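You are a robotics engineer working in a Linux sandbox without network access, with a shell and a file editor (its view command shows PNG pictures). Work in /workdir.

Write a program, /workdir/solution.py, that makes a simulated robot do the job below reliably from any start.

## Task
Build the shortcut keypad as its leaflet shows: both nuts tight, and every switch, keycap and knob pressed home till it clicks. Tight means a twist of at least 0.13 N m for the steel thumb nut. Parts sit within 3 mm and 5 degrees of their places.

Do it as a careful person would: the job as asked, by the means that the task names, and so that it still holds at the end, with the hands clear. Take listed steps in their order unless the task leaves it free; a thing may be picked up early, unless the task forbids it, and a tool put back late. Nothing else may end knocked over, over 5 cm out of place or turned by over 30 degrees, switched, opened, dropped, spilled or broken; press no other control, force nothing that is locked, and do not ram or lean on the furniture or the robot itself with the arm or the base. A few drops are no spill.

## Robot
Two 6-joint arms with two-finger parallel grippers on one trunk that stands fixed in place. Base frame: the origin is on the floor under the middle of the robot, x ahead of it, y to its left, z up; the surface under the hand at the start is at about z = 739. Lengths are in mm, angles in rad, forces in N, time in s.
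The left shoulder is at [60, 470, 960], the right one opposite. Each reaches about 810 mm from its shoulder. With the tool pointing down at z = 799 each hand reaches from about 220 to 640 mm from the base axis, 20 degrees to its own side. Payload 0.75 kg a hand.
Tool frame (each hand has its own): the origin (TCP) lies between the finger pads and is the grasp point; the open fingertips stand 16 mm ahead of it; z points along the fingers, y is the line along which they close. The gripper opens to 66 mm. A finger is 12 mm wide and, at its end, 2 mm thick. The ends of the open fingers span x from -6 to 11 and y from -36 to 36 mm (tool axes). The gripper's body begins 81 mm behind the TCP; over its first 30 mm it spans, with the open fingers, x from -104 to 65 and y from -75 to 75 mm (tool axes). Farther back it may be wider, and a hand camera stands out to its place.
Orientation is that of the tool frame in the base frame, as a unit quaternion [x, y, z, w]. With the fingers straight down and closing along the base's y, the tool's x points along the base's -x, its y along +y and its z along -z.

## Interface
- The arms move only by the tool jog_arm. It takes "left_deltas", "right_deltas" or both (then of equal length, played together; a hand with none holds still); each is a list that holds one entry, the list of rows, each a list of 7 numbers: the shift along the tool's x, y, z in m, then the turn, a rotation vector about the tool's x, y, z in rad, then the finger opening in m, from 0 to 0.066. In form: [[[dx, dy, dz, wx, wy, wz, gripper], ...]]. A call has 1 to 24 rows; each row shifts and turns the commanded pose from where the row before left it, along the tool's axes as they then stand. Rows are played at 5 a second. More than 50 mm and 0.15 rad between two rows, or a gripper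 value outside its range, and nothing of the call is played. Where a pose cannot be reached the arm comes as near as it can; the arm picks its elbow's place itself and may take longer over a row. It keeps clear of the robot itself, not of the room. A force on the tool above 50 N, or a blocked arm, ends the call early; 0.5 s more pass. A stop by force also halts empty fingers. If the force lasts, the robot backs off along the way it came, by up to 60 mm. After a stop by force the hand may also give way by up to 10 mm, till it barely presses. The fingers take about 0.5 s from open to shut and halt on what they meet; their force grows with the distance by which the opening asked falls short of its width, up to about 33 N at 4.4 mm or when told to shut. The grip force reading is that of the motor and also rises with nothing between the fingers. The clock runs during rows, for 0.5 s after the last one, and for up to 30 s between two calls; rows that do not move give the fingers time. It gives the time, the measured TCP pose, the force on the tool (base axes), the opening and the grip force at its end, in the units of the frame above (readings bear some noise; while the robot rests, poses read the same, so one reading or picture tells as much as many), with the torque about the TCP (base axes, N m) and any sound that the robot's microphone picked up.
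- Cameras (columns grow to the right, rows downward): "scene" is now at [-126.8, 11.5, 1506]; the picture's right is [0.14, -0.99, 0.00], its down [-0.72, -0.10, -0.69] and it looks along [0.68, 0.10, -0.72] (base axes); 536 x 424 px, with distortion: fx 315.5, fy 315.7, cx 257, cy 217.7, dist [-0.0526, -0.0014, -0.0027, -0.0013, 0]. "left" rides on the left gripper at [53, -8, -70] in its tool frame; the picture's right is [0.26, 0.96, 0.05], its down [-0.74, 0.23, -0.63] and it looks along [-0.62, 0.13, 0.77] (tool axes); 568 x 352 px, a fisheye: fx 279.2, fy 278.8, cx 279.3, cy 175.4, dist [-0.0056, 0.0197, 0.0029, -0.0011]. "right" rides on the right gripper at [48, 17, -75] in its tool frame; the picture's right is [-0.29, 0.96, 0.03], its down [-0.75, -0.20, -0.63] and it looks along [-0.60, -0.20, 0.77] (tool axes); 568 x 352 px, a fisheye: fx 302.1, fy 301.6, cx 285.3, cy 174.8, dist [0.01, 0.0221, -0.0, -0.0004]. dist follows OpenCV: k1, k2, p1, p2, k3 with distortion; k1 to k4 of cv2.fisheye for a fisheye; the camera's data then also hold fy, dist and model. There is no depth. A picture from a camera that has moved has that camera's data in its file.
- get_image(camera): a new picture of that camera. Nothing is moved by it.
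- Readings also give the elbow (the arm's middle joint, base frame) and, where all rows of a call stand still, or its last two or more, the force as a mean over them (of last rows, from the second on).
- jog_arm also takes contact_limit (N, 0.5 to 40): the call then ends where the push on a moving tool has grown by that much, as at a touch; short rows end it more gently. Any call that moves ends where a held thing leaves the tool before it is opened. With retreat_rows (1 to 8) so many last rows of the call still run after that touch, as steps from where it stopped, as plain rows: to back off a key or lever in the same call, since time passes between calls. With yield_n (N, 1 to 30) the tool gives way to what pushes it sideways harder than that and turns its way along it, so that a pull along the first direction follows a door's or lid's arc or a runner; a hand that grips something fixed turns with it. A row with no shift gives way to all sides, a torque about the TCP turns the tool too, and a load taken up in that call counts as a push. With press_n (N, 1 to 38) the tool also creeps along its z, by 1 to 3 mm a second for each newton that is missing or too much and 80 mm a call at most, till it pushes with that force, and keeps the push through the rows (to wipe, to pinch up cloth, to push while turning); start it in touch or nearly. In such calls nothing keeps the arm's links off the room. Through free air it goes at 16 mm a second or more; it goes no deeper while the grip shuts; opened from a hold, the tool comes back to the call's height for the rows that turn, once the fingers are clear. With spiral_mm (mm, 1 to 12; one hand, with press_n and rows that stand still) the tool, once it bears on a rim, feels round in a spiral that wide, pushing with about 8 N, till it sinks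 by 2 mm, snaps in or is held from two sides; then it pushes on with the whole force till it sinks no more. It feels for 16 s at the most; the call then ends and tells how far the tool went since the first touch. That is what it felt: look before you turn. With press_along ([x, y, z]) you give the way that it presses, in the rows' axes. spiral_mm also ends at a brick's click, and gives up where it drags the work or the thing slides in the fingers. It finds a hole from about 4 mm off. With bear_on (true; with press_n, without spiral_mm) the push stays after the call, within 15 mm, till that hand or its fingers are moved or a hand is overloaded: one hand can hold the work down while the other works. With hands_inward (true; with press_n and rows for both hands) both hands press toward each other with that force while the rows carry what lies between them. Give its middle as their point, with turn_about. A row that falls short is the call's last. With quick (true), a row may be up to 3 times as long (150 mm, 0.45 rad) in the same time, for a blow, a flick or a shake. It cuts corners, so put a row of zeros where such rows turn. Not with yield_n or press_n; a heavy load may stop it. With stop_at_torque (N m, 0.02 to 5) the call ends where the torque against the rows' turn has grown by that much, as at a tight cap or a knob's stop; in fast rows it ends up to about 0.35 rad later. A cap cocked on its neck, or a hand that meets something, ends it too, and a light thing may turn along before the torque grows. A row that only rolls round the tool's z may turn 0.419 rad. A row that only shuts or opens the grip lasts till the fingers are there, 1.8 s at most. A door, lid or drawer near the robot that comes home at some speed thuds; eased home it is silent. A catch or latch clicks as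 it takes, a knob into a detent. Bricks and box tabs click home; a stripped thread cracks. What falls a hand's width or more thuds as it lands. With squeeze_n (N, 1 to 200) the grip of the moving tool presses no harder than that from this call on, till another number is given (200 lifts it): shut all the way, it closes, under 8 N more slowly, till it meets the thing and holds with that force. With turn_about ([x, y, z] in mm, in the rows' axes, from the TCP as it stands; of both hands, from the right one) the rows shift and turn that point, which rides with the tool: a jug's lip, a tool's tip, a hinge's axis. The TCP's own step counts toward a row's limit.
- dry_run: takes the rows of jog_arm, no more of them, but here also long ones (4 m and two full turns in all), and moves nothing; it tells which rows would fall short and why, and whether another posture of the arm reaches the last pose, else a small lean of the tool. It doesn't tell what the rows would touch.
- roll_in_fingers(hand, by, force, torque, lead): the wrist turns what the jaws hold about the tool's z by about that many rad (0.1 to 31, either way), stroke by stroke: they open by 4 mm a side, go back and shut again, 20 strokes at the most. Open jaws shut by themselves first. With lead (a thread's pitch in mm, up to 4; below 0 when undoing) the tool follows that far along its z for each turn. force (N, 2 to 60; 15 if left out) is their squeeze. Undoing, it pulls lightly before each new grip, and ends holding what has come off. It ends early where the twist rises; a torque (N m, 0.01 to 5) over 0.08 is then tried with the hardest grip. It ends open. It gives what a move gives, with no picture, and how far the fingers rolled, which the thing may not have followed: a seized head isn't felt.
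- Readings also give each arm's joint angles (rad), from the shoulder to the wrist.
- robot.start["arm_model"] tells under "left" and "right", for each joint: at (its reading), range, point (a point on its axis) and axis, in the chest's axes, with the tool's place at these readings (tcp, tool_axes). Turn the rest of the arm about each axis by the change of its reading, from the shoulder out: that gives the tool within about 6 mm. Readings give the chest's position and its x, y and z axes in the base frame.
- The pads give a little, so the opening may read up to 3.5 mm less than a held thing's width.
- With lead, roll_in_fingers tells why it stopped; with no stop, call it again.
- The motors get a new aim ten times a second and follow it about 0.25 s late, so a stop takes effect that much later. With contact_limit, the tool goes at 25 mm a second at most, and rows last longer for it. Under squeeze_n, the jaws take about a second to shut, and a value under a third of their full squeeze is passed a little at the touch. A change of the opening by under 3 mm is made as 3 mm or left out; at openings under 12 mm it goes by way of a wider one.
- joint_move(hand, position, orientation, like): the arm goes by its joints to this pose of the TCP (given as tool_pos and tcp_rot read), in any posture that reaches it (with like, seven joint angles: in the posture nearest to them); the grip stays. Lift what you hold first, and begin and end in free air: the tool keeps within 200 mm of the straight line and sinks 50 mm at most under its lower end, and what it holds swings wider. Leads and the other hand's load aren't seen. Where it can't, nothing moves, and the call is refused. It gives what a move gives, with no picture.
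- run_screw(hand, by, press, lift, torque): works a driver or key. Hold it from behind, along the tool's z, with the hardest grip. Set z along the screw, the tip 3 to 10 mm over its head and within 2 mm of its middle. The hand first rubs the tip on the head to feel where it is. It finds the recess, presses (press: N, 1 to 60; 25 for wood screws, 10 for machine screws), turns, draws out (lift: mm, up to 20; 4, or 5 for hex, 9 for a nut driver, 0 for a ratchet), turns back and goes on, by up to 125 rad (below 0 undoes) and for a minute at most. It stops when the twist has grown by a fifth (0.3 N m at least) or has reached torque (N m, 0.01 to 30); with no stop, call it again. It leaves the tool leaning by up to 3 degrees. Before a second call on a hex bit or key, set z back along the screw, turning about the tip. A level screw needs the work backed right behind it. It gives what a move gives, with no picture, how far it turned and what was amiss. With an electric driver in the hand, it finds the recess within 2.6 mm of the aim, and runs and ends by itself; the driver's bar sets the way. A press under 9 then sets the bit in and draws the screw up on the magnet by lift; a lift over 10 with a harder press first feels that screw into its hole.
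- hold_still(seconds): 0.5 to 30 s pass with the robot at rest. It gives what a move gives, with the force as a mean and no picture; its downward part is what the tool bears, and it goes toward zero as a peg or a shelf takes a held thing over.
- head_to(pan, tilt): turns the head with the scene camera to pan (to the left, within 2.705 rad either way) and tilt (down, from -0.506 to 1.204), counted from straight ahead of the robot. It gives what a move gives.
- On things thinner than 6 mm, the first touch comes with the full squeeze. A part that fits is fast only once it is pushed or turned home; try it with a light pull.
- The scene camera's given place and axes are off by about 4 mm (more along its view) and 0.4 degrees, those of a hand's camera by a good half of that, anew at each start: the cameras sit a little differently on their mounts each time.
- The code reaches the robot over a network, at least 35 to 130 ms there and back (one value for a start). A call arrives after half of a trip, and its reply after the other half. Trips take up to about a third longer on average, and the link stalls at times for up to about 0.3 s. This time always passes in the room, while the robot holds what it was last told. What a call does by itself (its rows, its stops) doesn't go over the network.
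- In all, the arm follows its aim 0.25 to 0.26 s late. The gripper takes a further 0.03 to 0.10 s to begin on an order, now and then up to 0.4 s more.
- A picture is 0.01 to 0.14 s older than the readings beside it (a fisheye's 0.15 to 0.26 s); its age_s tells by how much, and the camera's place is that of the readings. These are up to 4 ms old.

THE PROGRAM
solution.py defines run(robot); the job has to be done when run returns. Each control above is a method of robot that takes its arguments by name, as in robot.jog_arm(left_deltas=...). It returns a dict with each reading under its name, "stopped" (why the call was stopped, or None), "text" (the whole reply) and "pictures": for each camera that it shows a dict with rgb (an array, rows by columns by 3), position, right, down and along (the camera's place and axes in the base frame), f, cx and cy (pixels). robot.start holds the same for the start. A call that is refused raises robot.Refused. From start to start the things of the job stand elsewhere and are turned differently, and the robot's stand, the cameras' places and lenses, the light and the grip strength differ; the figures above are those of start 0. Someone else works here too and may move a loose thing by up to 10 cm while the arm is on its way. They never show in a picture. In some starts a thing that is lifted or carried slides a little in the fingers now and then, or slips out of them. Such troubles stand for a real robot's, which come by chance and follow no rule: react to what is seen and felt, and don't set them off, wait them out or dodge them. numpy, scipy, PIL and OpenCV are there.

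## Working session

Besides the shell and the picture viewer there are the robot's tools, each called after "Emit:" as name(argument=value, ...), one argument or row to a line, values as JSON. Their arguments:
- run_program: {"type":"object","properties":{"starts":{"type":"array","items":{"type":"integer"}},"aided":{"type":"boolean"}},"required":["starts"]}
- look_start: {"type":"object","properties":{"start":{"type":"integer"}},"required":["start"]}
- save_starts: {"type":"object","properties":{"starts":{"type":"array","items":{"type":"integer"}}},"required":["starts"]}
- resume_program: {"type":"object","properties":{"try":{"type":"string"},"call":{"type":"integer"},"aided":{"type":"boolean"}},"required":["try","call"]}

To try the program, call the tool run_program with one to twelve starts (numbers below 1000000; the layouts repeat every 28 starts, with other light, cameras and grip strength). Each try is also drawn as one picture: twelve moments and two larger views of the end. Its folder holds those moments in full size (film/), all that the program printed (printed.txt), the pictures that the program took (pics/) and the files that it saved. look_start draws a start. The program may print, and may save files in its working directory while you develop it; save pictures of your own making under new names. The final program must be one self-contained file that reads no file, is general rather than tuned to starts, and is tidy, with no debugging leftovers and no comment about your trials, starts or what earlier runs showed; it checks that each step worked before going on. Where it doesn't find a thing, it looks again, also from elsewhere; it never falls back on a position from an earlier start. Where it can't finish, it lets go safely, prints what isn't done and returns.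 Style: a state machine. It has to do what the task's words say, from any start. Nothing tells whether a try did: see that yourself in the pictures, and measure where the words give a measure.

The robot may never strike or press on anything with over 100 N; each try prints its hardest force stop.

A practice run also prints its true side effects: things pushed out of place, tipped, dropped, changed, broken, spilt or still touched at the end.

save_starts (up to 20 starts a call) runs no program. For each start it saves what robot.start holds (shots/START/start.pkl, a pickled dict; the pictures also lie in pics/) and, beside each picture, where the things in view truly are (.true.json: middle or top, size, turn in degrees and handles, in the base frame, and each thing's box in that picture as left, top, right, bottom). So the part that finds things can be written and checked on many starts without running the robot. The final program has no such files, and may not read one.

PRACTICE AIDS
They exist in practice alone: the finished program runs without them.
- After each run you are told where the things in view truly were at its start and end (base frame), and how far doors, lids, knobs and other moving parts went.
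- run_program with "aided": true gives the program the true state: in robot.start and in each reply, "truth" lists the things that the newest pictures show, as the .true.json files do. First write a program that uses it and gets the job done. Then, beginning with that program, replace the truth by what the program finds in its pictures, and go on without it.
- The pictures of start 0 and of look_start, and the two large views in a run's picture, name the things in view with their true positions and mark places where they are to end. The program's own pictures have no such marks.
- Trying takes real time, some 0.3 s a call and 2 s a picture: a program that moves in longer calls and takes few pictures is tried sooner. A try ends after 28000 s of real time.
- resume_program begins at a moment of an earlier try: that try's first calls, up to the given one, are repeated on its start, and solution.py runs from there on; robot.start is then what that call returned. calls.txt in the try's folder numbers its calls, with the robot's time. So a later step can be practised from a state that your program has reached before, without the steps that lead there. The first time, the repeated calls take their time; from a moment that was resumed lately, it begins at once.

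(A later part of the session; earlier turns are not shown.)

```bash
cd /workdir && wc -l src/*.py && ls runs | tail -15 && df -h /workdir | tail -1 && cat src/f_world.py
```

```text
   133 src/a_geometry.py
   363 src/b_arm.py
    98 src/c_shapes.py
   142 src/d_parts.py
   194 src/e_vision.py
    44 src/e_vision2.py
   124 src/f_things.py
   273 src/f_world.py
   266 src/g_cell.py
   748 src/h_job.py
  2385 total
064_start114
065_start114
066_start114
067_start112
067_start113
067_start116
067_start118
067_start120
067_start122
067_start129
067_start136
067_start138
067_start139
067_start142
067_start180
/dev/vda        252G   13G   70G  15% /
# ---------------------------------------------------------------- colours and loose parts

class Palette:
    """The keys' colours on the leaflet, from left to right, as one camera sees them."""

    def __init__(self, view, drawing):
        def patch(x, y, half):
            return np.median(view.flatten(drawing @ pose(position=[x, y, 0]), half, 1.3)[0], (0, 1))

        self.paper = patch(0, -48, (70, 4))
        self.keys = np.array([self.tint(patch(*at, (3, 3))) for at in KEYS])
        self.distinct = all(norm(one - other) > 0.25 for one, other in itertools.combinations(self.keys, 2))

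    def tint(self, colour):
        """What each channel lacks to the strongest one, weighted by how little the light changes that."""
        balanced = colour / self.paper
        return (balanced.max() - balanced) / max(balanced.max(), 0.4) * [2.5, 3.5, 1.8]


class Match:
    """How well a kind of part, lying in one way, fits the pictures of a spot."""

    def __init__(self, views, weights, guess, scale, lie, yaws, radius=14):
        self.lie = lie
        frame, self.fits = follow(views, lie.shape, guess, scale, radius, yaws, [4, 4, 3.5, 0.003, 0.003, 0.15])
        self.frame = triangulated(frame, views, self.fits, lie.shape.points.mean(0), scale)
        self.score = np.average([fit.support - self.wrong_end(view, fit) for view, fit in zip(views, self.fits)], weights=weights)
        self.score = self.score * (1.2 if lie.kind is SWITCH else 1) - 0.07 * (lie.tip > 0) - 0.08 * (tilt_of(guess) > 0.01)

    def wrong_end(self, view, fit):
        """The cost of not seeing a switch's black foot or a knob's bore where it should show, or the bore where it should not."""
        kind, frame = self.lie.kind, fit.pose @ self.lie.pose
        facing = unit(inverse(frame)[:3, 3] - kind.height / 2 * UP)[2]

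        def ring(size, height):
            return view.colours(view.pixels(apply(frame, circle(size, height)))[None])

        if kind is KNOB:
            bore, face = (ring(size, kind.height * (facing > 0)).sum(-1).min() for size in (3, 10))
            return 0.4 * abs(facing) * abs(np.clip(5 * (0.95 - (bore + 1) / (face + 1)), 0, 1) - (facing < 0))
        if kind is SWITCH and facing < 0:
            return 0.3 * facing ** 2 * np.clip(np.median(ring(8, 3.4).max(-1)) / 50 - 2, 0, 1)
        return 0.0

    def leaning(self, views, weights, scale):
        """The best match if the part may also lean on something."""
        best = self
        for step in (0.4, 0.25, 0.15, 0.08):
            middle = self.lie.shape.points.mean(0) * scale
            guesses = [best.frame @ placed(rot(step * turn[:3, 0]), middle, middle) for turn in turned(pose(), 4)]
            best = max([best] + [Match(views, weights, guess, scale, self.lie, spaced(0.15, 0.15), 4) for guess in guesses],
                       key=lambda match: match.score)
        return best

    def unexplained(self, views, weights, spot, scale):
        return np.average([np.log(unexplained(view, self.lie.shape, fit.pose, apply(inverse(view.camera), spot) / scale))
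                           for view, fit in zip(views, self.fits)], weights=weights)

    def note_colour(self, views, weights, palettes):
        """Notes how little this looks like the part for each of its kind's places. A colour that doesn't show may be any."""
        kind = self.lie.kind
        distances, brightness, worth = [[0.5] * len(kind.places)], [0 if kind is KNOB else 150], [0.02 * sum(weights)]
        painted = kind.shape.points[kind.shape.points[:, 2] >= 8 * (kind is SWITCH)]
        inner = 0.35 * painted.mean(0) + 0.65 * painted
        for view, fit, weight in zip(views, self.fits, weights):
            frame, palette = fit.pose @ self.lie.pose, palettes[view.arm]
            shown = ~(SWITCH_FOOT.hides(inner, inverse(frame)[:3, 3]) & (kind is SWITCH))
            if shown.sum() > 3:
                colours = view.colours(view.pixels(apply(frame, inner[shown]))[None])[0]
                colour = np.median(colours[np.argsort(colours.sum(1))[:len(colours) // 2]], 0)      # highlights are clipped
                tint = palette.tint(colour)
                distances.append(norm(palette.keys - tint) if kind in COLOURED else [0.6 * norm(tint)] * len(kind.places))
                brightness.append(colour.max())
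                worth.append(weight * shown.mean())
        off_colour = np.average(distances, 0, worth * np.clip(260 - np.array(brightness), 5, 35))
        darkness = np.clip((85 - np.average(brightness, weights=worth)) / 35, 0, 1)
        self.unlike = 2 * (0.8 - self.score) + off_colour + 0.7 * abs(darkness - (kind is KNOB))


class Sighting:
    """Something that may be a loose part, with its best match of each kind."""

    def __init__(self, views, weights, spot, scale, palettes, any_lie, closely):
        matches = [Match(views, weights, pose(position=spot + UP), scale, lie, yaws)
                   for kind in SMALL_PARTS for lie in kind.lies if any_lie or not lie.tip for yaws in lie.yaw_ranges]
        if closely:
            likely = max(match.score for match in matches) - 0.15
            matches += [match.leaning(views, weights, scale) for match in matches if not match.lie.tip or match.score > likely]
        matches = list(dict.fromkeys(matches))
        middle = max(matches, key=lambda match: match.score).frame[:3, 3] + 7 * UP
        left = np.array([match.unexplained(views, weights, middle, scale) for match in matches])
        for match, own in zip(matches, left):
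            if match.lie.kind is NUT:       # steel mirrors its surroundings
                match.score -= 0.1 * (own - left.min())
            else:
                match.score -= 0.15 * (own - left.min()) + 0.12 * (own + 2.3)
        self.matches = {match.lie.kind: match for match in sorted(matches, key=lambda match: match.score)}
        for match in self.matches.values():
            match.score -= 1.5 * max(0.0, 0.42 - match.score) * closely     # from near by a real part fits better than that
            match.note_colour(views, weights, palettes)
        self.best = min(self.matches.values(), key=lambda match: match.unlike.min())
        self.position, self.doubt = self.best.frame[:3, 3], self.best.unlike.min()

    def is_at(self, position):
        return norm((self.position - position)[:2]) < 10

    def unlike(self, step):
        """How little this looks like the part that a step needs."""
        return 1.5 * self.matches[step.kind].unlike[step.number] - 0.5 * self.doubt


# ---------------------------------------------------------------- the room

class Room:
    """What the hands must keep clear of: the leaflet, the robot's body and all that stands on the bench."""

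    CELL, MIDDLE, HALF = 1.25, np.array([490.0, 0.0]), np.array([260, 440])

    def __init__(self):
        self.bench = self.leaflet = self.leaflet_width = self.modem = self.busy = None
        self.cluttered = np.ones(2 * self.HALF[::-1] + 1, np.float32)
        self.clutter_height = self.known_height = 0 * self.cluttered

    def note_leaflet(self, frame, width):
        self.leaflet, self.leaflet_width = frame, width
        self.modem = level([*frame[:2, 3], self.bench], yaw_of(frame)) @ pose(position=MODEM_PLACE)

    def place_leaflet(self, views):
        """Finds more nearly where the leaflet stands, by its paper having more blue than what shows beside it."""
        foot, cameras = level([*self.leaflet[:2, 3], self.bench], yaw_of(self.leaflet)), [inverse(view.camera) for view in views]

        def sheet(x, y, yaw, wider):
            return foot @ level([x, y, LEAFLET_FOOT], yaw) @ pose(rot([LEAFLET_SLOPE, 0, 0])), self.leaflet_width + wider

        def mismatch(change):
            (frame, width), contrast = sheet(*change), 0.0
            rims = [[(x * width, inset, 0) for x in spaced(0.48, 0.04)]
                    + [(side * (width / 2 - inset), y, 0) for side in (-1, 1) for y in range(5, 100, 10)] for inset in (-2, 2)]
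            for view, camera in zip(views, cameras):
                pixels = view.pixels(apply(camera @ frame, np.array(rims)))
                outside, inside = view.colours(pixels)[..., 2]
                contrast += np.tanh((inside - outside) / 60) @ view.shows(pixels).min(0)
            return -contrast

        limits = [(-25, 25), (-25, 25), (-0.05, 0.05), (-15, 8)]
        self.note_leaflet(*sheet(*differential_evolution(mismatch, limits, seed=0, maxiter=30, polish=False).x))

    def place_modem(self, views):
        shape = solid(*(oblong(*MODEM_SIZE[:2], z) for z in (0, MODEM_SIZE[2])), step=4)
        best = sorted(views, key=lambda view: -view.share_shown(inverse(view.camera) @ self.modem, shape.points))[:6]
        self.modem, _ = follow(best, shape, self.modem, 1.0, 50, spaced(0.06, 0.03), [10, 10, 2, 0.003, 0.003, 0.03], 2.0)

    def cells(self, points):
        return np.clip(np.round((points[..., :2] - self.MIDDLE) / self.CELL).astype(np.int32) + self.HALF, 0, 2 * self.HALF)

    def under(self, layer, points):
        return layer[tuple(self.cells(points).T[::-1])]

    def grid(self):
        rows, columns = np.indices(self.cluttered.shape, np.float32)
        return (np.dstack([columns, rows]) - self.HALF) * self.CELL + self.MIDDLE

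    def disc(self, diameter):
        return cv2.getStructuringElement(cv2.MORPH_ELLIPSE, (int(diameter / self.CELL) | 1,) * 2)

    def paint(self, layer, points, value):
        return cv2.fillConvexPoly(layer, cv2.convexHull(self.cells(points).astype(np.int32)), value)

    def shades(self, eye):
        """The outlines of what the leaflet and the modem hide from there, half way up a small part on the bench."""
        rise, height = 0.9 * (eye[2] - self.bench), self.bench + 9
        sheet = apply(self.leaflet, oblong(self.leaflet_width, rise, 0, y=rise / 2))
        box = apply(self.modem, np.vstack([oblong(*MODEM_SIZE[:2], z) for z in (9, min(MODEM_SIZE[2], rise))]))
        return [cv2.convexHull(np.float32((eye + rays * (height - eye[2]) / rays[:, 2:])[:, :2])) for rays in (sheet - eye, box - eye)]

    def hides(self, spot, eye):
        """How far a spot on the bench is hidden: 0 if not at all, 1 if in part, 2 if mostly."""
        depth = max(cv2.pointPolygonTest(shade, spot[:2].tolist(), True) for shade in self.shades(eye))
        return (depth > -8) + (depth > 0) if spot[2] < self.bench + 20 else 0

    def map(self, views):
        """Notes where the bench is bare wood, and gives the spots where edges run all ways, as they do on a small part."""
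        grid, plane = self.grid(), pose(position=[*self.MIDDLE, self.bench + 9])
        middle = (np.abs(grid - self.MIDDLE) < [150, 250]).all(-1)
        weight, bare, busy = 0.002, 0.0, 0.0

        def laid_flat(view):
            camera = view.camera
            image, clear = view.flatten(inverse(camera) @ plane, self.HALF, self.CELL)
            height = camera[2, 3] - self.bench
            nearness = 200 * height / (height ** 2 + ((grid - camera[:2, 3]) ** 2).sum(-1))
            clear = cv2.erode(clear, np.ones((17, 17)))
            for shade in self.shades(camera[:3, 3]):
                self.paint(clear, shade, 0)
            return image, clear * nearness ** 5

        for arm in {view.arm for view in views}:
            own = [view for view in views if view.arm is arm]
            wood = np.median(np.vstack([image[middle & (worth > 0.05)][::20] for image, worth in map(laid_flat, own)]), 0)
            for image, worth in map(laid_flat, own):
                xx, yy, xy = gradient_products(image)
                edgy = np.dstack([xx + yy, xx - yy, 2 * xy]) / (xx + yy + 8.0 ** 2)[..., None]
                around = cv2.GaussianBlur(edgy, (0, 0), 6 / self.CELL)
                ratio = np.log((image + 10) / (wood + 10))
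                shade = ratio.mean(-1)
                wooden = (norm(ratio - shade[..., None]) < 0.22) & (shade > -0.7)
                bare = bare + worth * (wooden & (cv2.GaussianBlur(edgy[..., 0], (0, 0), 1.5) < 0.45))
                busy, weight = busy + worth * (around[..., 0] - norm(around[..., 1:])), weight + worth
        self.cluttered = np.clip(1.4 - 2 * bare / weight, 0, 1).astype(np.float32)
        busy = self.busy = cv2.GaussianBlur(busy / weight, (0, 0), 2)
        return grid[(busy == cv2.dilate(busy, np.ones((13, 13)))) & (busy > 0.24)]

    def beside(self, position):
        """The likeliest spot for a second part close by this one."""
        ring = circle(40, self.bench, *position[:2])
        return ring[self.under(self.busy, ring).argmax()]

    def discount(self, outlines):
        """Takes known things out of the clutter. Of the rest, what is broad is taken to be tall."""
        for outline in outlines:
            self.paint(self.cluttered, outline, 0)
        self.cluttered = cv2.morphologyEx(self.cluttered, cv2.MORPH_OPEN, self.disc(4))
        broad = cv2.morphologyEx((self.cluttered > 0.5).astype(np.uint8), cv2.MORPH_OPEN, self.disc(40))
        self.clutter_height = 18 + 32 * cv2.dilate(broad, self.disc(16))

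    def taken_up(self, outlines):
        """The cells at the clutter as it is now, or in one of these outlines."""
        layer = cv2.dilate((self.cluttered > 0.5).astype(np.uint8), self.disc(14))
        for outline in outlines:
            self.paint(layer, outline, 1)
        return layer

    def set_known(self, outlines):
        self.known_height = 0 * self.cluttered
        for outline in sorted(outlines, key=lambda points: points[:, 2].mean()):
            self.paint(self.known_height, outline, outline[:, 2].mean() - self.bench)

    def intrusion(self, points, margin=10.0):
        """How deep the points go into the margins round the leaflet, the wall behind it, the modem and the robot's body."""
        x, y, z = apply(inverse(self.leaflet), points).T
        leaflet = np.minimum.reduce([self.leaflet_width / 2 - np.abs(x), LEAFLET_HEIGHT * self.leaflet_width - y, -z])
        wall = y * np.cos(LEAFLET_SLOPE) - z * np.sin(LEAFLET_SLOPE) - LEAFLET_DEPTH * self.leaflet_width
        modem = (MODEM_SIZE * [0.5, 0.5, 1] - np.abs(apply(inverse(self.modem), points))).min(1)
        body = np.minimum(190 - points[:, 0], 848 - points[:, 2])
        return max(0.0, leaflet.max() + margin, wall.max() + margin, 2 * modem.max() + margin, body.max() + min(margin, 10))

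    def hindrance(self, tool, hull):
        """The cost of having a hand with this hull at that pose."""
        points = apply(tool, hull)
        height, known = points[:, 2] - self.bench, self.under(self.known_height, points)
        doubtful = (self.under(self.cluttered, points) * np.clip(self.under(self.clutter_height, points) - height, 0, 10)).mean()
        certain = np.clip(known - height, 0, known)
        too_low = (-1.5 - 0.1 * hull[:, 2] - height).max(initial=0)
        fixtures = (self.intrusion(points) / 10) ** 2 + 0.6 * self.intrusion(points[hull[:, 2] > 0], 3)
        return 0.3 * doubtful + 0.1 * norm(certain) + too_low + fixtures

    def free_spots(self, giver, taker, kept_free=None, count=3):
        """Spots on bare wood, far from all else, that one arm reaches and the other reaches with ease."""
        free = ((self.cluttered < 0.4) & (self.known_height == 0)).astype(np.uint8)
        if kept_free is not None:
            self.paint(free, kept_free, 0)
        grid, spots = self.grid(), []
        cost = (30 / np.clip(self.CELL * cv2.distanceTransform(free, cv2.DIST_L2, 3), 1, 55)) ** 3
        cost += np.clip(300 - grid[..., 0], 0, None) / 100      # nearer the robot the bench ends
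        for arm, leeway in ((giver, 150), (taker, 25)):
            distance = norm(grid - arm.chain.shoulder[:2])
            cost += np.clip(np.abs(distance - 440) - 120, 0, None) / leeway + np.abs(grid[..., 0] - 390) / 1500
        for _ in range(count):
            spots.append(np.r_[grid.reshape(-1, 2)[cost.argmin()], self.bench])
            cost[norm(grid - spots[-1][:2]) < 20] = np.inf
        return spots
```

```bash
cd /workdir && cat src/h_job.py | sed -n 1,400p
```

```text
# ---------------------------------------------------------------- planning

LEANS = np.arange(-0.7, 0.85, 0.1)
TIGHT = 0.13       # N m
PLAINLY = 0.75     # a thing that is less unlike a part than this is plainly that part


def grasps(lie, scale, to_fit):
    """The tool's poses in a part's frame with which it can be taken as it lies, each with its cost."""
    leans = [0.0] if to_fit and lie.kind is NUT else LEANS
    skews = [0.0] if to_fit or lie.symmetry == ROUND else (0.0, 0.4, -0.4, 0.8, -0.8)
    tapered = lie.stands and lie.kind in COLOURED       # then leaning fingers touch it with their lower corners
    for skew, hold, lean in itertools.product(skews, lie.holds, leans):
        corner = np.clip(10 * lean, -3.5, 3.5) * tapered
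        ahead = (-2.8 if to_fit else 4 * np.sin(lean)) * (lie.stands and lie.kind is NUT)      # it is turned about the tool's z
        yield (0.8 * abs(lean) * to_fit + 2.5 * abs(skew) + norm(hold[:2, 3]) / 400 + (hold - lie.holds[0])[2, 3] / 10,
               resized(hold, scale) @ placed(hand(skew, lean), PINCH + [corner, 0, 0], [ahead, 0, (4 - abs(corner)) * abs(np.sin(lean))]))


def resting_places(lie, scale, spots, taker):
    """The poses in which a part can be put down, each with its cost. A tipped one is best taken again from its side."""
    for (cost, rest), (rank, spot) in itertools.product(lie.righted(), enumerate(spots)):
        for at in turned(pose(position=spot), ROUND):
            target = at @ resized(rest, scale)
            yield cost + 0.05 * rank + 0.7 * abs(target[:2, 2] @ unit(spot - taker.chain.shoulder)[:2]), target


def plan_carry(cell, arm, lie, frame, targets, on_keypad):
    """The cheapest way for an arm to bring a part from its frame to one of the targets: cost, arm, source, grasp, target."""
    room, kind, scale = cell.room, lie.kind, cell.estimate.scale
    hull = np.vstack([hand_points(opening_for(kind)), finger_pair(kind.width, FINGERTIP).points[::5]])
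    sources = [turn @ resized(lie.pose, scale) for turn in turned(frame, lie.symmetry)]
    best = (np.inf, arm, None, None, None)

    def cost(tool, on_bench):
        strain = arm.chain.strain(tool) + 0.5 * np.arccos(np.clip(-tool[2, 2], -1, 1)) ** 2
        if strain == np.inf:
            return strain
        if on_bench:
            return strain + room.hindrance(tool, hull) + cell.blocked_near(tool)
        if kind is NUT:         # the wrist must have room to turn it
            strain += 0.1 * abs(arm.chain.unfold(tool)[2] - 2.2)
        if kind is KEYCAP:      # a finger barely fits between two of them
            strain += 0.5 * abs(tool[:3, 1] @ cell.keypad.pose[:3, 0])
        return strain + (room.intrusion(apply(tool, hull)) / 8) ** 2

    for holding, grasp in grasps(lie, scale, on_keypad):
        taking, source = cheapest((holding + cost(source @ grasp, True), source) for source in sources)
        if taking < best[0]:
            putting, target = cheapest((cost(target @ grasp, not on_keypad) + extra, target) for extra, target in targets)
            best = cheapest([best, (taking + putting, arm, source, grasp, target)])
    return best


def opening_for(kind):
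    return min(kind.width + 13, WIDE)


def plan_sweep(cell, arm, middle):
    """The cheapest way to sweep a part into the open with the shut fingertips: cost, the tool's pose behind it, the shift."""
    shut, wide, bearing = hand_points(0), hand_points(35), heading(middle - arm.chain.shoulder)
    best = (np.inf, None, None)
    for lean, yaw, roll, way in itertools.product(np.arange(0, 1.1, 0.08), spaced(1.6, 0.2), spaced(np.pi / 2, np.pi / 2),
                                                  circle(2, 0)):
        turn = hand(bearing + yaw, lean) @ rot_z(roll)
        tool, cost = placed(turn, PINCH - [np.clip(25 * turn[2, 0], -4.5, 4.5), 0, 0], middle - 14 * way), 1 + turn[2, 2]
        for distance, hull in ((0, shut), (30, shut), (60, wide)):
            cost += arm.chain.strain(shifted(tool, distance * way))
            if cost < best[0]:
                cost += cell.room.hindrance(shifted(tool, distance * way), hull) + cell.blocked_near(tool)
        best = cheapest([best, (cost, tool, 60 * way)])
    return best


def plan_pull(cell, arm, pegs, floor, goal):
    """The cheapest way for an arm to hold the keypad by one of these pegs on its way: cost, arm, the tool's pose on the keypad."""
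    keypad, hull, options = cell.keypad, hand_points(22), []
    for peg, yaw, lean in itertools.product(pegs, spaced(0.6, 0.2), np.arange(0.1, 0.86, 0.05)):
        bearing = heading(keypad.at(*peg)[:3, 3] - arm.chain.shoulder) - yaw_of(keypad.pose)
        hold = placed(hand(bearing + yaw, lean), PINCH + [2, 0, 0], np.r_[peg, floor + 0.5 + 3 * np.sin(lean)] * keypad.scale)
        options.append((lean + sum(arm.chain.strain(tool) + cell.room.intrusion(apply(tool, hull)) / 10
                                   for tool in (keypad.pose @ hold, goal @ hold)), arm, hold))
    return cheapest(options)


def plan_push(cell, arm, position, leans, partner_at):
    """The lean and the pose with which a hand best pushes on a spot, leaving the other one room to roll where that is at work."""
    hull, bearing, options = hand_points(0), heading(position - arm.chain.shoulder), []
    for yaw, lean in itertools.product(spaced(1.0, 0.2), leans):
        tool = placed(hand(bearing + yaw, lean), PINCH, position)
        points = apply(tool, hull)
        crowding = 0 if partner_at is None else max(0.0, 140 - norm((points - partner_at)[hull[:, 2] < -55, :2]).min())
        options.append((arm.chain.strain(tool) + 0.8 * lean + cell.room.intrusion(points) + (crowding / 15) ** 2, lean, tool))
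    return cheapest(options)[1:]


def plan_keypad(cell, parts):
    """The best place for the keypad that it can be slid to, the area that it sweeps, and the parts in its way."""
    room, frame = cell.room, cell.keypad.pose
    blocked = room.cluttered.copy()
    for board in cell.boards.values():
        room.paint(blocked, cell.outline(board.pose, 12), 1)
    room.paint(blocked, cell.outline(frame, 7), 0)
    askew, options = wrap(np.pi / 2 - yaw_of(frame), np.pi), []
    for x, y, turn in itertools.product(range(-140, 50, 10), range(-160, 170, 10), (0, askew)):
        goal = level(frame[:3, 3] + [x, y, 0], yaw_of(frame) + turn)
        studs = apply(goal, np.c_[STUDS, [0, 0]] * cell.estimate.scale)
        cost = room.intrusion(studs + 150 * UP, 110) / 10 + max(0.0, 380 - goal[0, 3]) / 50
        for arm, stud in zip(cell.arms, sorted(studs, key=lambda stud: -stud[1])):
            to_stud, to_middle = norm((np.array([stud, goal[:3, 3]]) - arm.chain.shoulder)[:, :2]) - arm.chain.reach
            cost += max(0.0, to_stud + 45) / 40 + max(0.0, to_stud + 22) / 5 + max(0.0, to_middle) / 120
        swept, in_way = np.vstack([cell.outline(frame, 4), cell.outline(goal, 26)]), []
        if x or y or turn:
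            hull = cv2.convexHull(swept[:, :2].astype(np.float32))
            in_way = [part for part in parts if cv2.pointPolygonTest(hull, part.position[:2].tolist(), True) > -8]
            cost += 0.3 + np.hypot(x, y) / 1000 + 0.1 * abs(turn) + 0.2 * len(in_way)
        options.append((cost, goal, swept, in_way))
    best = (np.inf,)
    for cost, goal, swept, in_way in sorted(options, key=lambda option: option[0]):
        if cost < best[0]:
            path = room.paint(0 * blocked, np.vstack([cell.outline(frame, 0), cell.outline(goal, 6)]), 1)
            best = cheapest([best, (cost + cv2.sumElems(path * blocked)[0] / 60, goal, swept, in_way)])
    return best[1:]


# ---------------------------------------------------------------- the job

class State(enum.Enum):
    LOOK_ROUND = enum.auto()
    SURVEY = enum.auto()
    CHOOSE = enum.auto()
    MAKE_ROOM = enum.auto()
    SLIDE = enum.auto()
    FIND = enum.auto()
    PLAN = enum.auto()
    SWEEP = enum.auto()
    PICK = enum.auto()
    SET_DOWN = enum.auto()
    CARRY = enum.auto()
    THREAD = enum.auto()
    REGRIP = enum.auto()
    SEAT = enum.auto()
    START_THREAD = enum.auto()
    TIGHTEN = enum.auto()
    ROCK = enum.auto()
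    PRESS = enum.auto()
    PUSH_HOME = enum.auto()
    CHECK = enum.auto()
    TICK_OFF = enum.auto()
    RECOVER = enum.auto()
    RECHECK = enum.auto()
    FINISH = enum.auto()


class Step:
    """One part that has to go to one place."""

    def __init__(self, kind, number):
        self.kind, self.number, self.place = kind, number, kind.places[number]
        self.setbacks = self.pushes = self.sweeps = 0
        self.placed, self.fast = False, kind in BOARDS
        self.others = None      # the bench's cells where other things were while its part was plainly seen

    @property
    def tolerance(self):
        """How unlike its part a thing may look and still be tried; it grows while nothing better is found."""
        return min(0.85 + 0.11 * self.setbacks, 1.5)

    def __str__(self):
        return self.kind.name + (f" {self.number + 1}" if len(self.kind.places) > 1 else "")


class Job:
    """The state machine. Each state is the method of its name, which gives the next state."""

    PATIENCE = 16

    def __init__(self, robot):
        self.cell = Cell(robot)
        self.keypad, self.room = self.cell.keypad, self.cell.room
        self.steps = [Step(kind, number) for kind in BOARDS + SMALL_PARTS for number in range(len(kind.places))]
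        self.step = self.steps[0]       # the step whose part is being handled
        self.fitted = []                # the small parts' steps that are done
        self.on_top = None              # until a nut holds the top board: its step, the board, and the keypad's shape without it
        self.state = State.LOOK_ROUND
        self.arm = self.thing = self.sighting = self.grasp = self.source = self.target = None
        self.goal = self.kept_free = self.placed_for = None
        self.direct = False

    def run(self):
        while self.state:
            try:
                self.state = getattr(self, self.state.name.lower())()
            except (Trouble, self.cell.robot.Refused, ValueError, ArithmeticError, LookupError, cv2.error) as trouble:
                print(f"{self.step}: {trouble}")
                self.step.setbacks += 1
                self.state = self.state and (State.RECOVER if self.step.setbacks < self.PATIENCE + 3 else State.FINISH)

    def loose_parts(self):
        """Which sighting is the part of which step."""
        steps, sightings = [step for step in self.steps if step.kind in SMALL_PARTS], self.cell.sightings
        costs = [[self.unlike(sighting, step) + norm(sighting.position - self.keypad.at(*step.place)[:3, 3]) / 5000
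                  for sighting in sightings] + [step.tolerance + 0.3] * len(steps) for step in steps]
        return {steps[i]: sightings[j] for i, j in zip(*linear_sum_assignment(costs)) if j < len(sightings)}

    def unlike(self, sighting, step):
        """How unlikely it is that this is the loose part for that step."""
        fitted = [self.keypad.at(*done.place)[:3, 3] for done in self.fitted if done.kind in (step.kind, sighting.best.lie.kind)]
        other = step.others is not None and self.room.under(step.others, sighting.position)
        return (sighting.unlike(step) + 9 * any(map(sighting.is_at, fitted)) + 0.5 * other
                + 0.2 * sum(map(sighting.is_at, self.cell.misses)))

    def may_be_mistaken(self, parts):
        """Whether this step's part could as well be that of another colour, which has not been plainly seen."""
        step, sighting = self.step, parts[self.step]
        unseen = [other for other in self.steps if other not in parts or self.unlike(parts[other], other) > PLAINLY]
        return step.kind in COLOURED and any(sighting.unlike(other) < sighting.unlike(step) + max(0.5 - 0.15 * step.setbacks, -0.1)
                                             for other in unseen if other.kind is step.kind and other is not step)

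    def seat_pose(self, height):
        """The tool's pose with which the held part is over its place, at this height."""
        return self.keypad.at(*self.step.place, height) @ self.target @ inverse(self.thing.frame)

    def height_of(self, point):
        return apply(inverse(self.keypad.pose), point)[2] / self.keypad.scale

    def holding(self):
        return self.arm.opening == 0 and -5 < self.arm.gap - self.step.kind.width * self.keypad.scale < (2.5 if self.direct else 9)

    def look_at_seat(self):
        if not self.holding():
            raise Trouble("it has slipped")
        return self.cell.look_at_work(self.arm, self.thing)

    def sees_part(self, support=0.4):
        """Looks whether the loose part is where it should be, and notes its place more nearly."""
        return self.thing.watch(self.cell.look(self.arm), [0.3, 0.3, 0.2, 0, 0, 0], support=support, in_view=0.2)

    def take(self):
        arm, thing = self.arm, self.thing
        frame = inverse(arm.tool) @ thing.pose
        arm.grip(0)
        if not self.holding():
            self.cell.misses.append(thing.pose[:3, 3])
            raise Trouble("the fingers missed it")
        thing.relocate(shifted(frame, [0, -apply(frame, self.grasp[:3, 3])[1], 0]), [0.8, 0.8, 0.8, 0.025, 0.025, 0.025], arm)

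    def let_go(self, rise=35.0):
        frame = self.thing.pose
        self.arm.release()
        self.thing.relocate(frame, [1, 1, 1, 0.02, 0.02, 0.01])
        self.arm.move(raised(self.arm.tool, rise), step=10, free=False)

    def note_obstacles(self):
        cell, keypad = self.cell, self.keypad
        tops = [circle(8, KNOB.rim, *at) for at in SHAFTS] + [circle(5, NUT.rim, *at) for at in STUDS]
        tops += [square(step.kind.width, step.kind.home + step.kind.height, *step.place) for step in self.fitted]
        self.room.set_known([cell.outline(keypad.pose, 2, 18), cell.outline(keypad.pose, -4, PLATE_TOP - 1)]
                            + [apply(keypad.pose, top * keypad.scale) for top in tops]
                            + [cell.outline(board.pose, -2, 8) for board in cell.boards.values() if board is not self.thing]
                            + [circle(25, 15) + part.position for part in self.loose_parts().values() if part is not self.sighting])

    def look_round(self):
        self.cell.get_bearings()
        return State.SURVEY

    def survey(self):
        cell = self.cell
        cell.survey(self.step.kind in SMALL_PARTS)
        parts = self.loose_parts()
        self.room.discount([cell.outline(thing.pose, 9) for thing in (self.keypad, *cell.boards.values())]
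                           + [circle(36, 0) + part.position for part in parts.values()])
        others = self.room.taken_up([apply(self.keypad.at(*at), circle(18, 0)) for at in SHAFTS])
        for step, part in parts.items():
            if self.unlike(part, step) < PLAINLY:
                step.others = others
        return State.CHOOSE

    def choose(self):
        if not self.steps or any(step.setbacks >= self.PATIENCE for step in self.steps):
            return State.FINISH
        self.step, self.kept_free = self.steps[0], None
        return State.MAKE_ROOM if self.step.kind in (CIRCUIT_BOARD, NUT) and self.placed_for is not self.step.kind else State.FIND

    def make_room(self):
        """The keypad has to stand where both arms reach it; parts in its way are put aside first."""
        frame, parts = self.keypad.pose, self.loose_parts()
        self.goal, swept, in_way = plan_keypad(self.cell, parts.values())
        near = max(norm((frame[:3, 3] - arm.chain.shoulder)[:2]) for arm in self.cell.arms) < 660
        if norm(self.goal - frame).max() < 0.02 or near and self.step.kind in BOARDS:
            self.placed_for = self.step.kind
            return State.FIND
        if not in_way:
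            return State.SLIDE
        self.step, self.kept_free = next(step for step in parts if parts[step] in in_way), swept
        return State.FIND

    def slide(self):
        """The hands slide the keypad over the bench by its studs; if they can't reach both, one takes a post in its middle."""
        cell, keypad, bare = self.cell, self.keypad, CIRCUIT_BOARD in self.cell.boards
        pulls = [plan_pull(cell, arm, [stud], CIRCUIT_BOARD.home if bare else PLATE_TOP, self.goal)
                 for arm, stud in zip(cell.arms, sorted(STUDS, key=lambda stud: -keypad.at(*stud)[1, 3]))]
        if any(cost > 8 for cost, _, _ in pulls):
            pegs, floor = (POSTS[:4], BASE_TOP) if bare else (SHAFTS, PLATE_TOP + 4)
            pulls = [cheapest(plan_pull(cell, arm, pegs, floor, self.goal) for arm in cell.arms)]
        if pulls[0][0] == np.inf:
            raise Trouble("no hand gets at the keypad")
        arms, holds = list(zip(*pulls))[1:]
        cell.park(arms[0].partner)
        for arm, hold in zip(arms, holds):
            cell.go(arm, raised(keypad.pose @ hold, 25), opening=22)
            cell.look_at_work(arm)
            arm.move(keypad.pose @ hold, step=8, free=False)
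            arm.settle(keypad.pose @ hold, PINCH, 1.0, 0.8, 4)
            arm.grip(0)
        start, count = keypad.pose, 18
        shift, turn = self.goal[:3, 3] - start[:3, 3], wrap(yaw_of(self.goal) - yaw_of(start))
        path = [level(start[:3, 3] + share * shift, yaw_of(start) + share * turn) for share in np.arange(1, count + 1) / count]
        arms[0].jog(*([row for aim in arm.aims_along(frame @ hold for frame in path)[0] for row in arm.rows_to(aim, 0)]
                      for arm, hold in zip(arms, holds)))
        for arm in arms:
            arm.grip(22)
            arm.move(cell.cruising(arm, arm.tool), step=12, free=False)
        keypad.frame = self.goal
        keypad.loosen(8 * cell.NUDGE)
        cell.locate(keypad)
        if norm(keypad.pose[:3, 3] - self.goal[:3, 3]) > 15:
            raise Trouble("the keypad did not come along")
        return State.CHOOSE

    def find(self):
        """Looks closely at the part. Colours are told apart best once all parts of the kind have been seen."""
        if self.step.kind in BOARDS:
            self.cell.locate(self.cell.boards[self.step.kind])
            return State.PLAN
        inspected = []
        while (sighting := (parts := self.loose_parts()).get(self.step)) and len(inspected) < 6:
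            if sighting in inspected:
                doubtful = self.unlike(sighting, self.step) > self.step.tolerance
                if doubtful or self.kept_free is None and self.may_be_mistaken(parts):
                    break
                self.sighting = sighting
                return State.PLAN
            inspected.append(self.cell.inspect(sighting.position))
        self.step.setbacks += 1.5
        return State.SURVEY

    def plan(self):
        """A part goes straight to its place if it can; else it is first set down upright where that is easy."""
        cell, step, kind = self.cell, self.step, self.step.kind
        if kind in BOARDS:
            self.thing, self.sighting = cell.boards[kind], None
            lie, frame = kind.lies[0], self.thing.pose
        else:
            self.thing = cell.part
            lie, frame = self.sighting.matches[kind].lie, self.sighting.matches[kind].frame
            if frame[2, 3] < self.room.bench + 3:
                frame = raised(frame, 0.7 * (self.room.bench - frame[2, 3]))
        self.note_obstacles()
        seat, options = self.keypad.at(*step.place, kind.rim), []
        for arm in cell.arms:
            if self.kept_free is None and lie.stands:
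                options.append((*plan_carry(cell, arm, lie, frame, [(0.0, at) for at in turned(seat, kind.symmetry)], True), True))
        fitter, least = cell.nearest_arm(seat[:3, 3]), min((option[0] for option in options), default=np.inf)
        for arm in cell.arms:
            detour = (0.9 if kind is SWITCH else 0.45) + (0.5 if arm is fitter else 1.0) * step.setbacks
            if kind in SMALL_PARTS and min((option[0] for option in options), default=np.inf) > detour:
                targets = resting_places(lie, cell.estimate.scale, self.room.free_spots(arm, fitter, self.kept_free), fitter)
                cost, *way = plan_carry(cell, arm, lie, frame, list(targets), False)
                options.append((cost + detour, *way, False))
                least = min(least, cost)
        _, self.arm, source, self.grasp, target, self.direct = cheapest(options)
        if kind in SMALL_PARTS:
            self.thing.shape = kind.shape
            self.thing.relocate(frame @ resized(lie.pose, self.keypad.scale) if source is None else source,
                                [1.5, 1.5, 2.0, *[0.04 if lie.tip else 0.003] * 2, 0.05 * (kind.symmetry != ROUND) + 0.001])
            if kind is NUT and lie.stands and norm((frame - seat)[:2, 3]) < 4:      # it may have caught the thread
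                step.placed = True
                return State.TIGHTEN
            if least > 4 + 1.5 * step.sweeps and not cell.covers(self.keypad, frame[:3, 3]):
                return State.SWEEP
        if least > 12:
            raise Trouble("no hand gets at it")
        self.target = inverse(seat) @ target if self.direct else target
        return State.PICK

    def sweep(self):
        """Sweeps a part that the open fingers can't get round into the open."""
        cell, thing = self.cell, self.thing
        arm = self.arm = cell.nearest_arm(thing.pose[:3, 3])
        middle = apply(thing.pose, thing.shape.points.mean(0) * thing.scale)
        cost, tool, shift = plan_sweep(cell, arm, middle)
        self.step.sweeps += 1
        if cost > 12:
            raise Trouble("no hand gets at it")
        cell.blocked.append(tool)       # a second time, another way is tried
        cell.travel(arm, raised(tool @ pose(position=-15 * UP), 20), opening=0)
        arm.move(raised(tool, 10), step=6, free=False)
        arm.settle(raised(tool, 10), PINCH, 1.0, 1.5)
        arm.rub(PINCH, [raised(tool, 5), *arm.chain.between(tool, shifted(tool, shift), 3)], 2)
```

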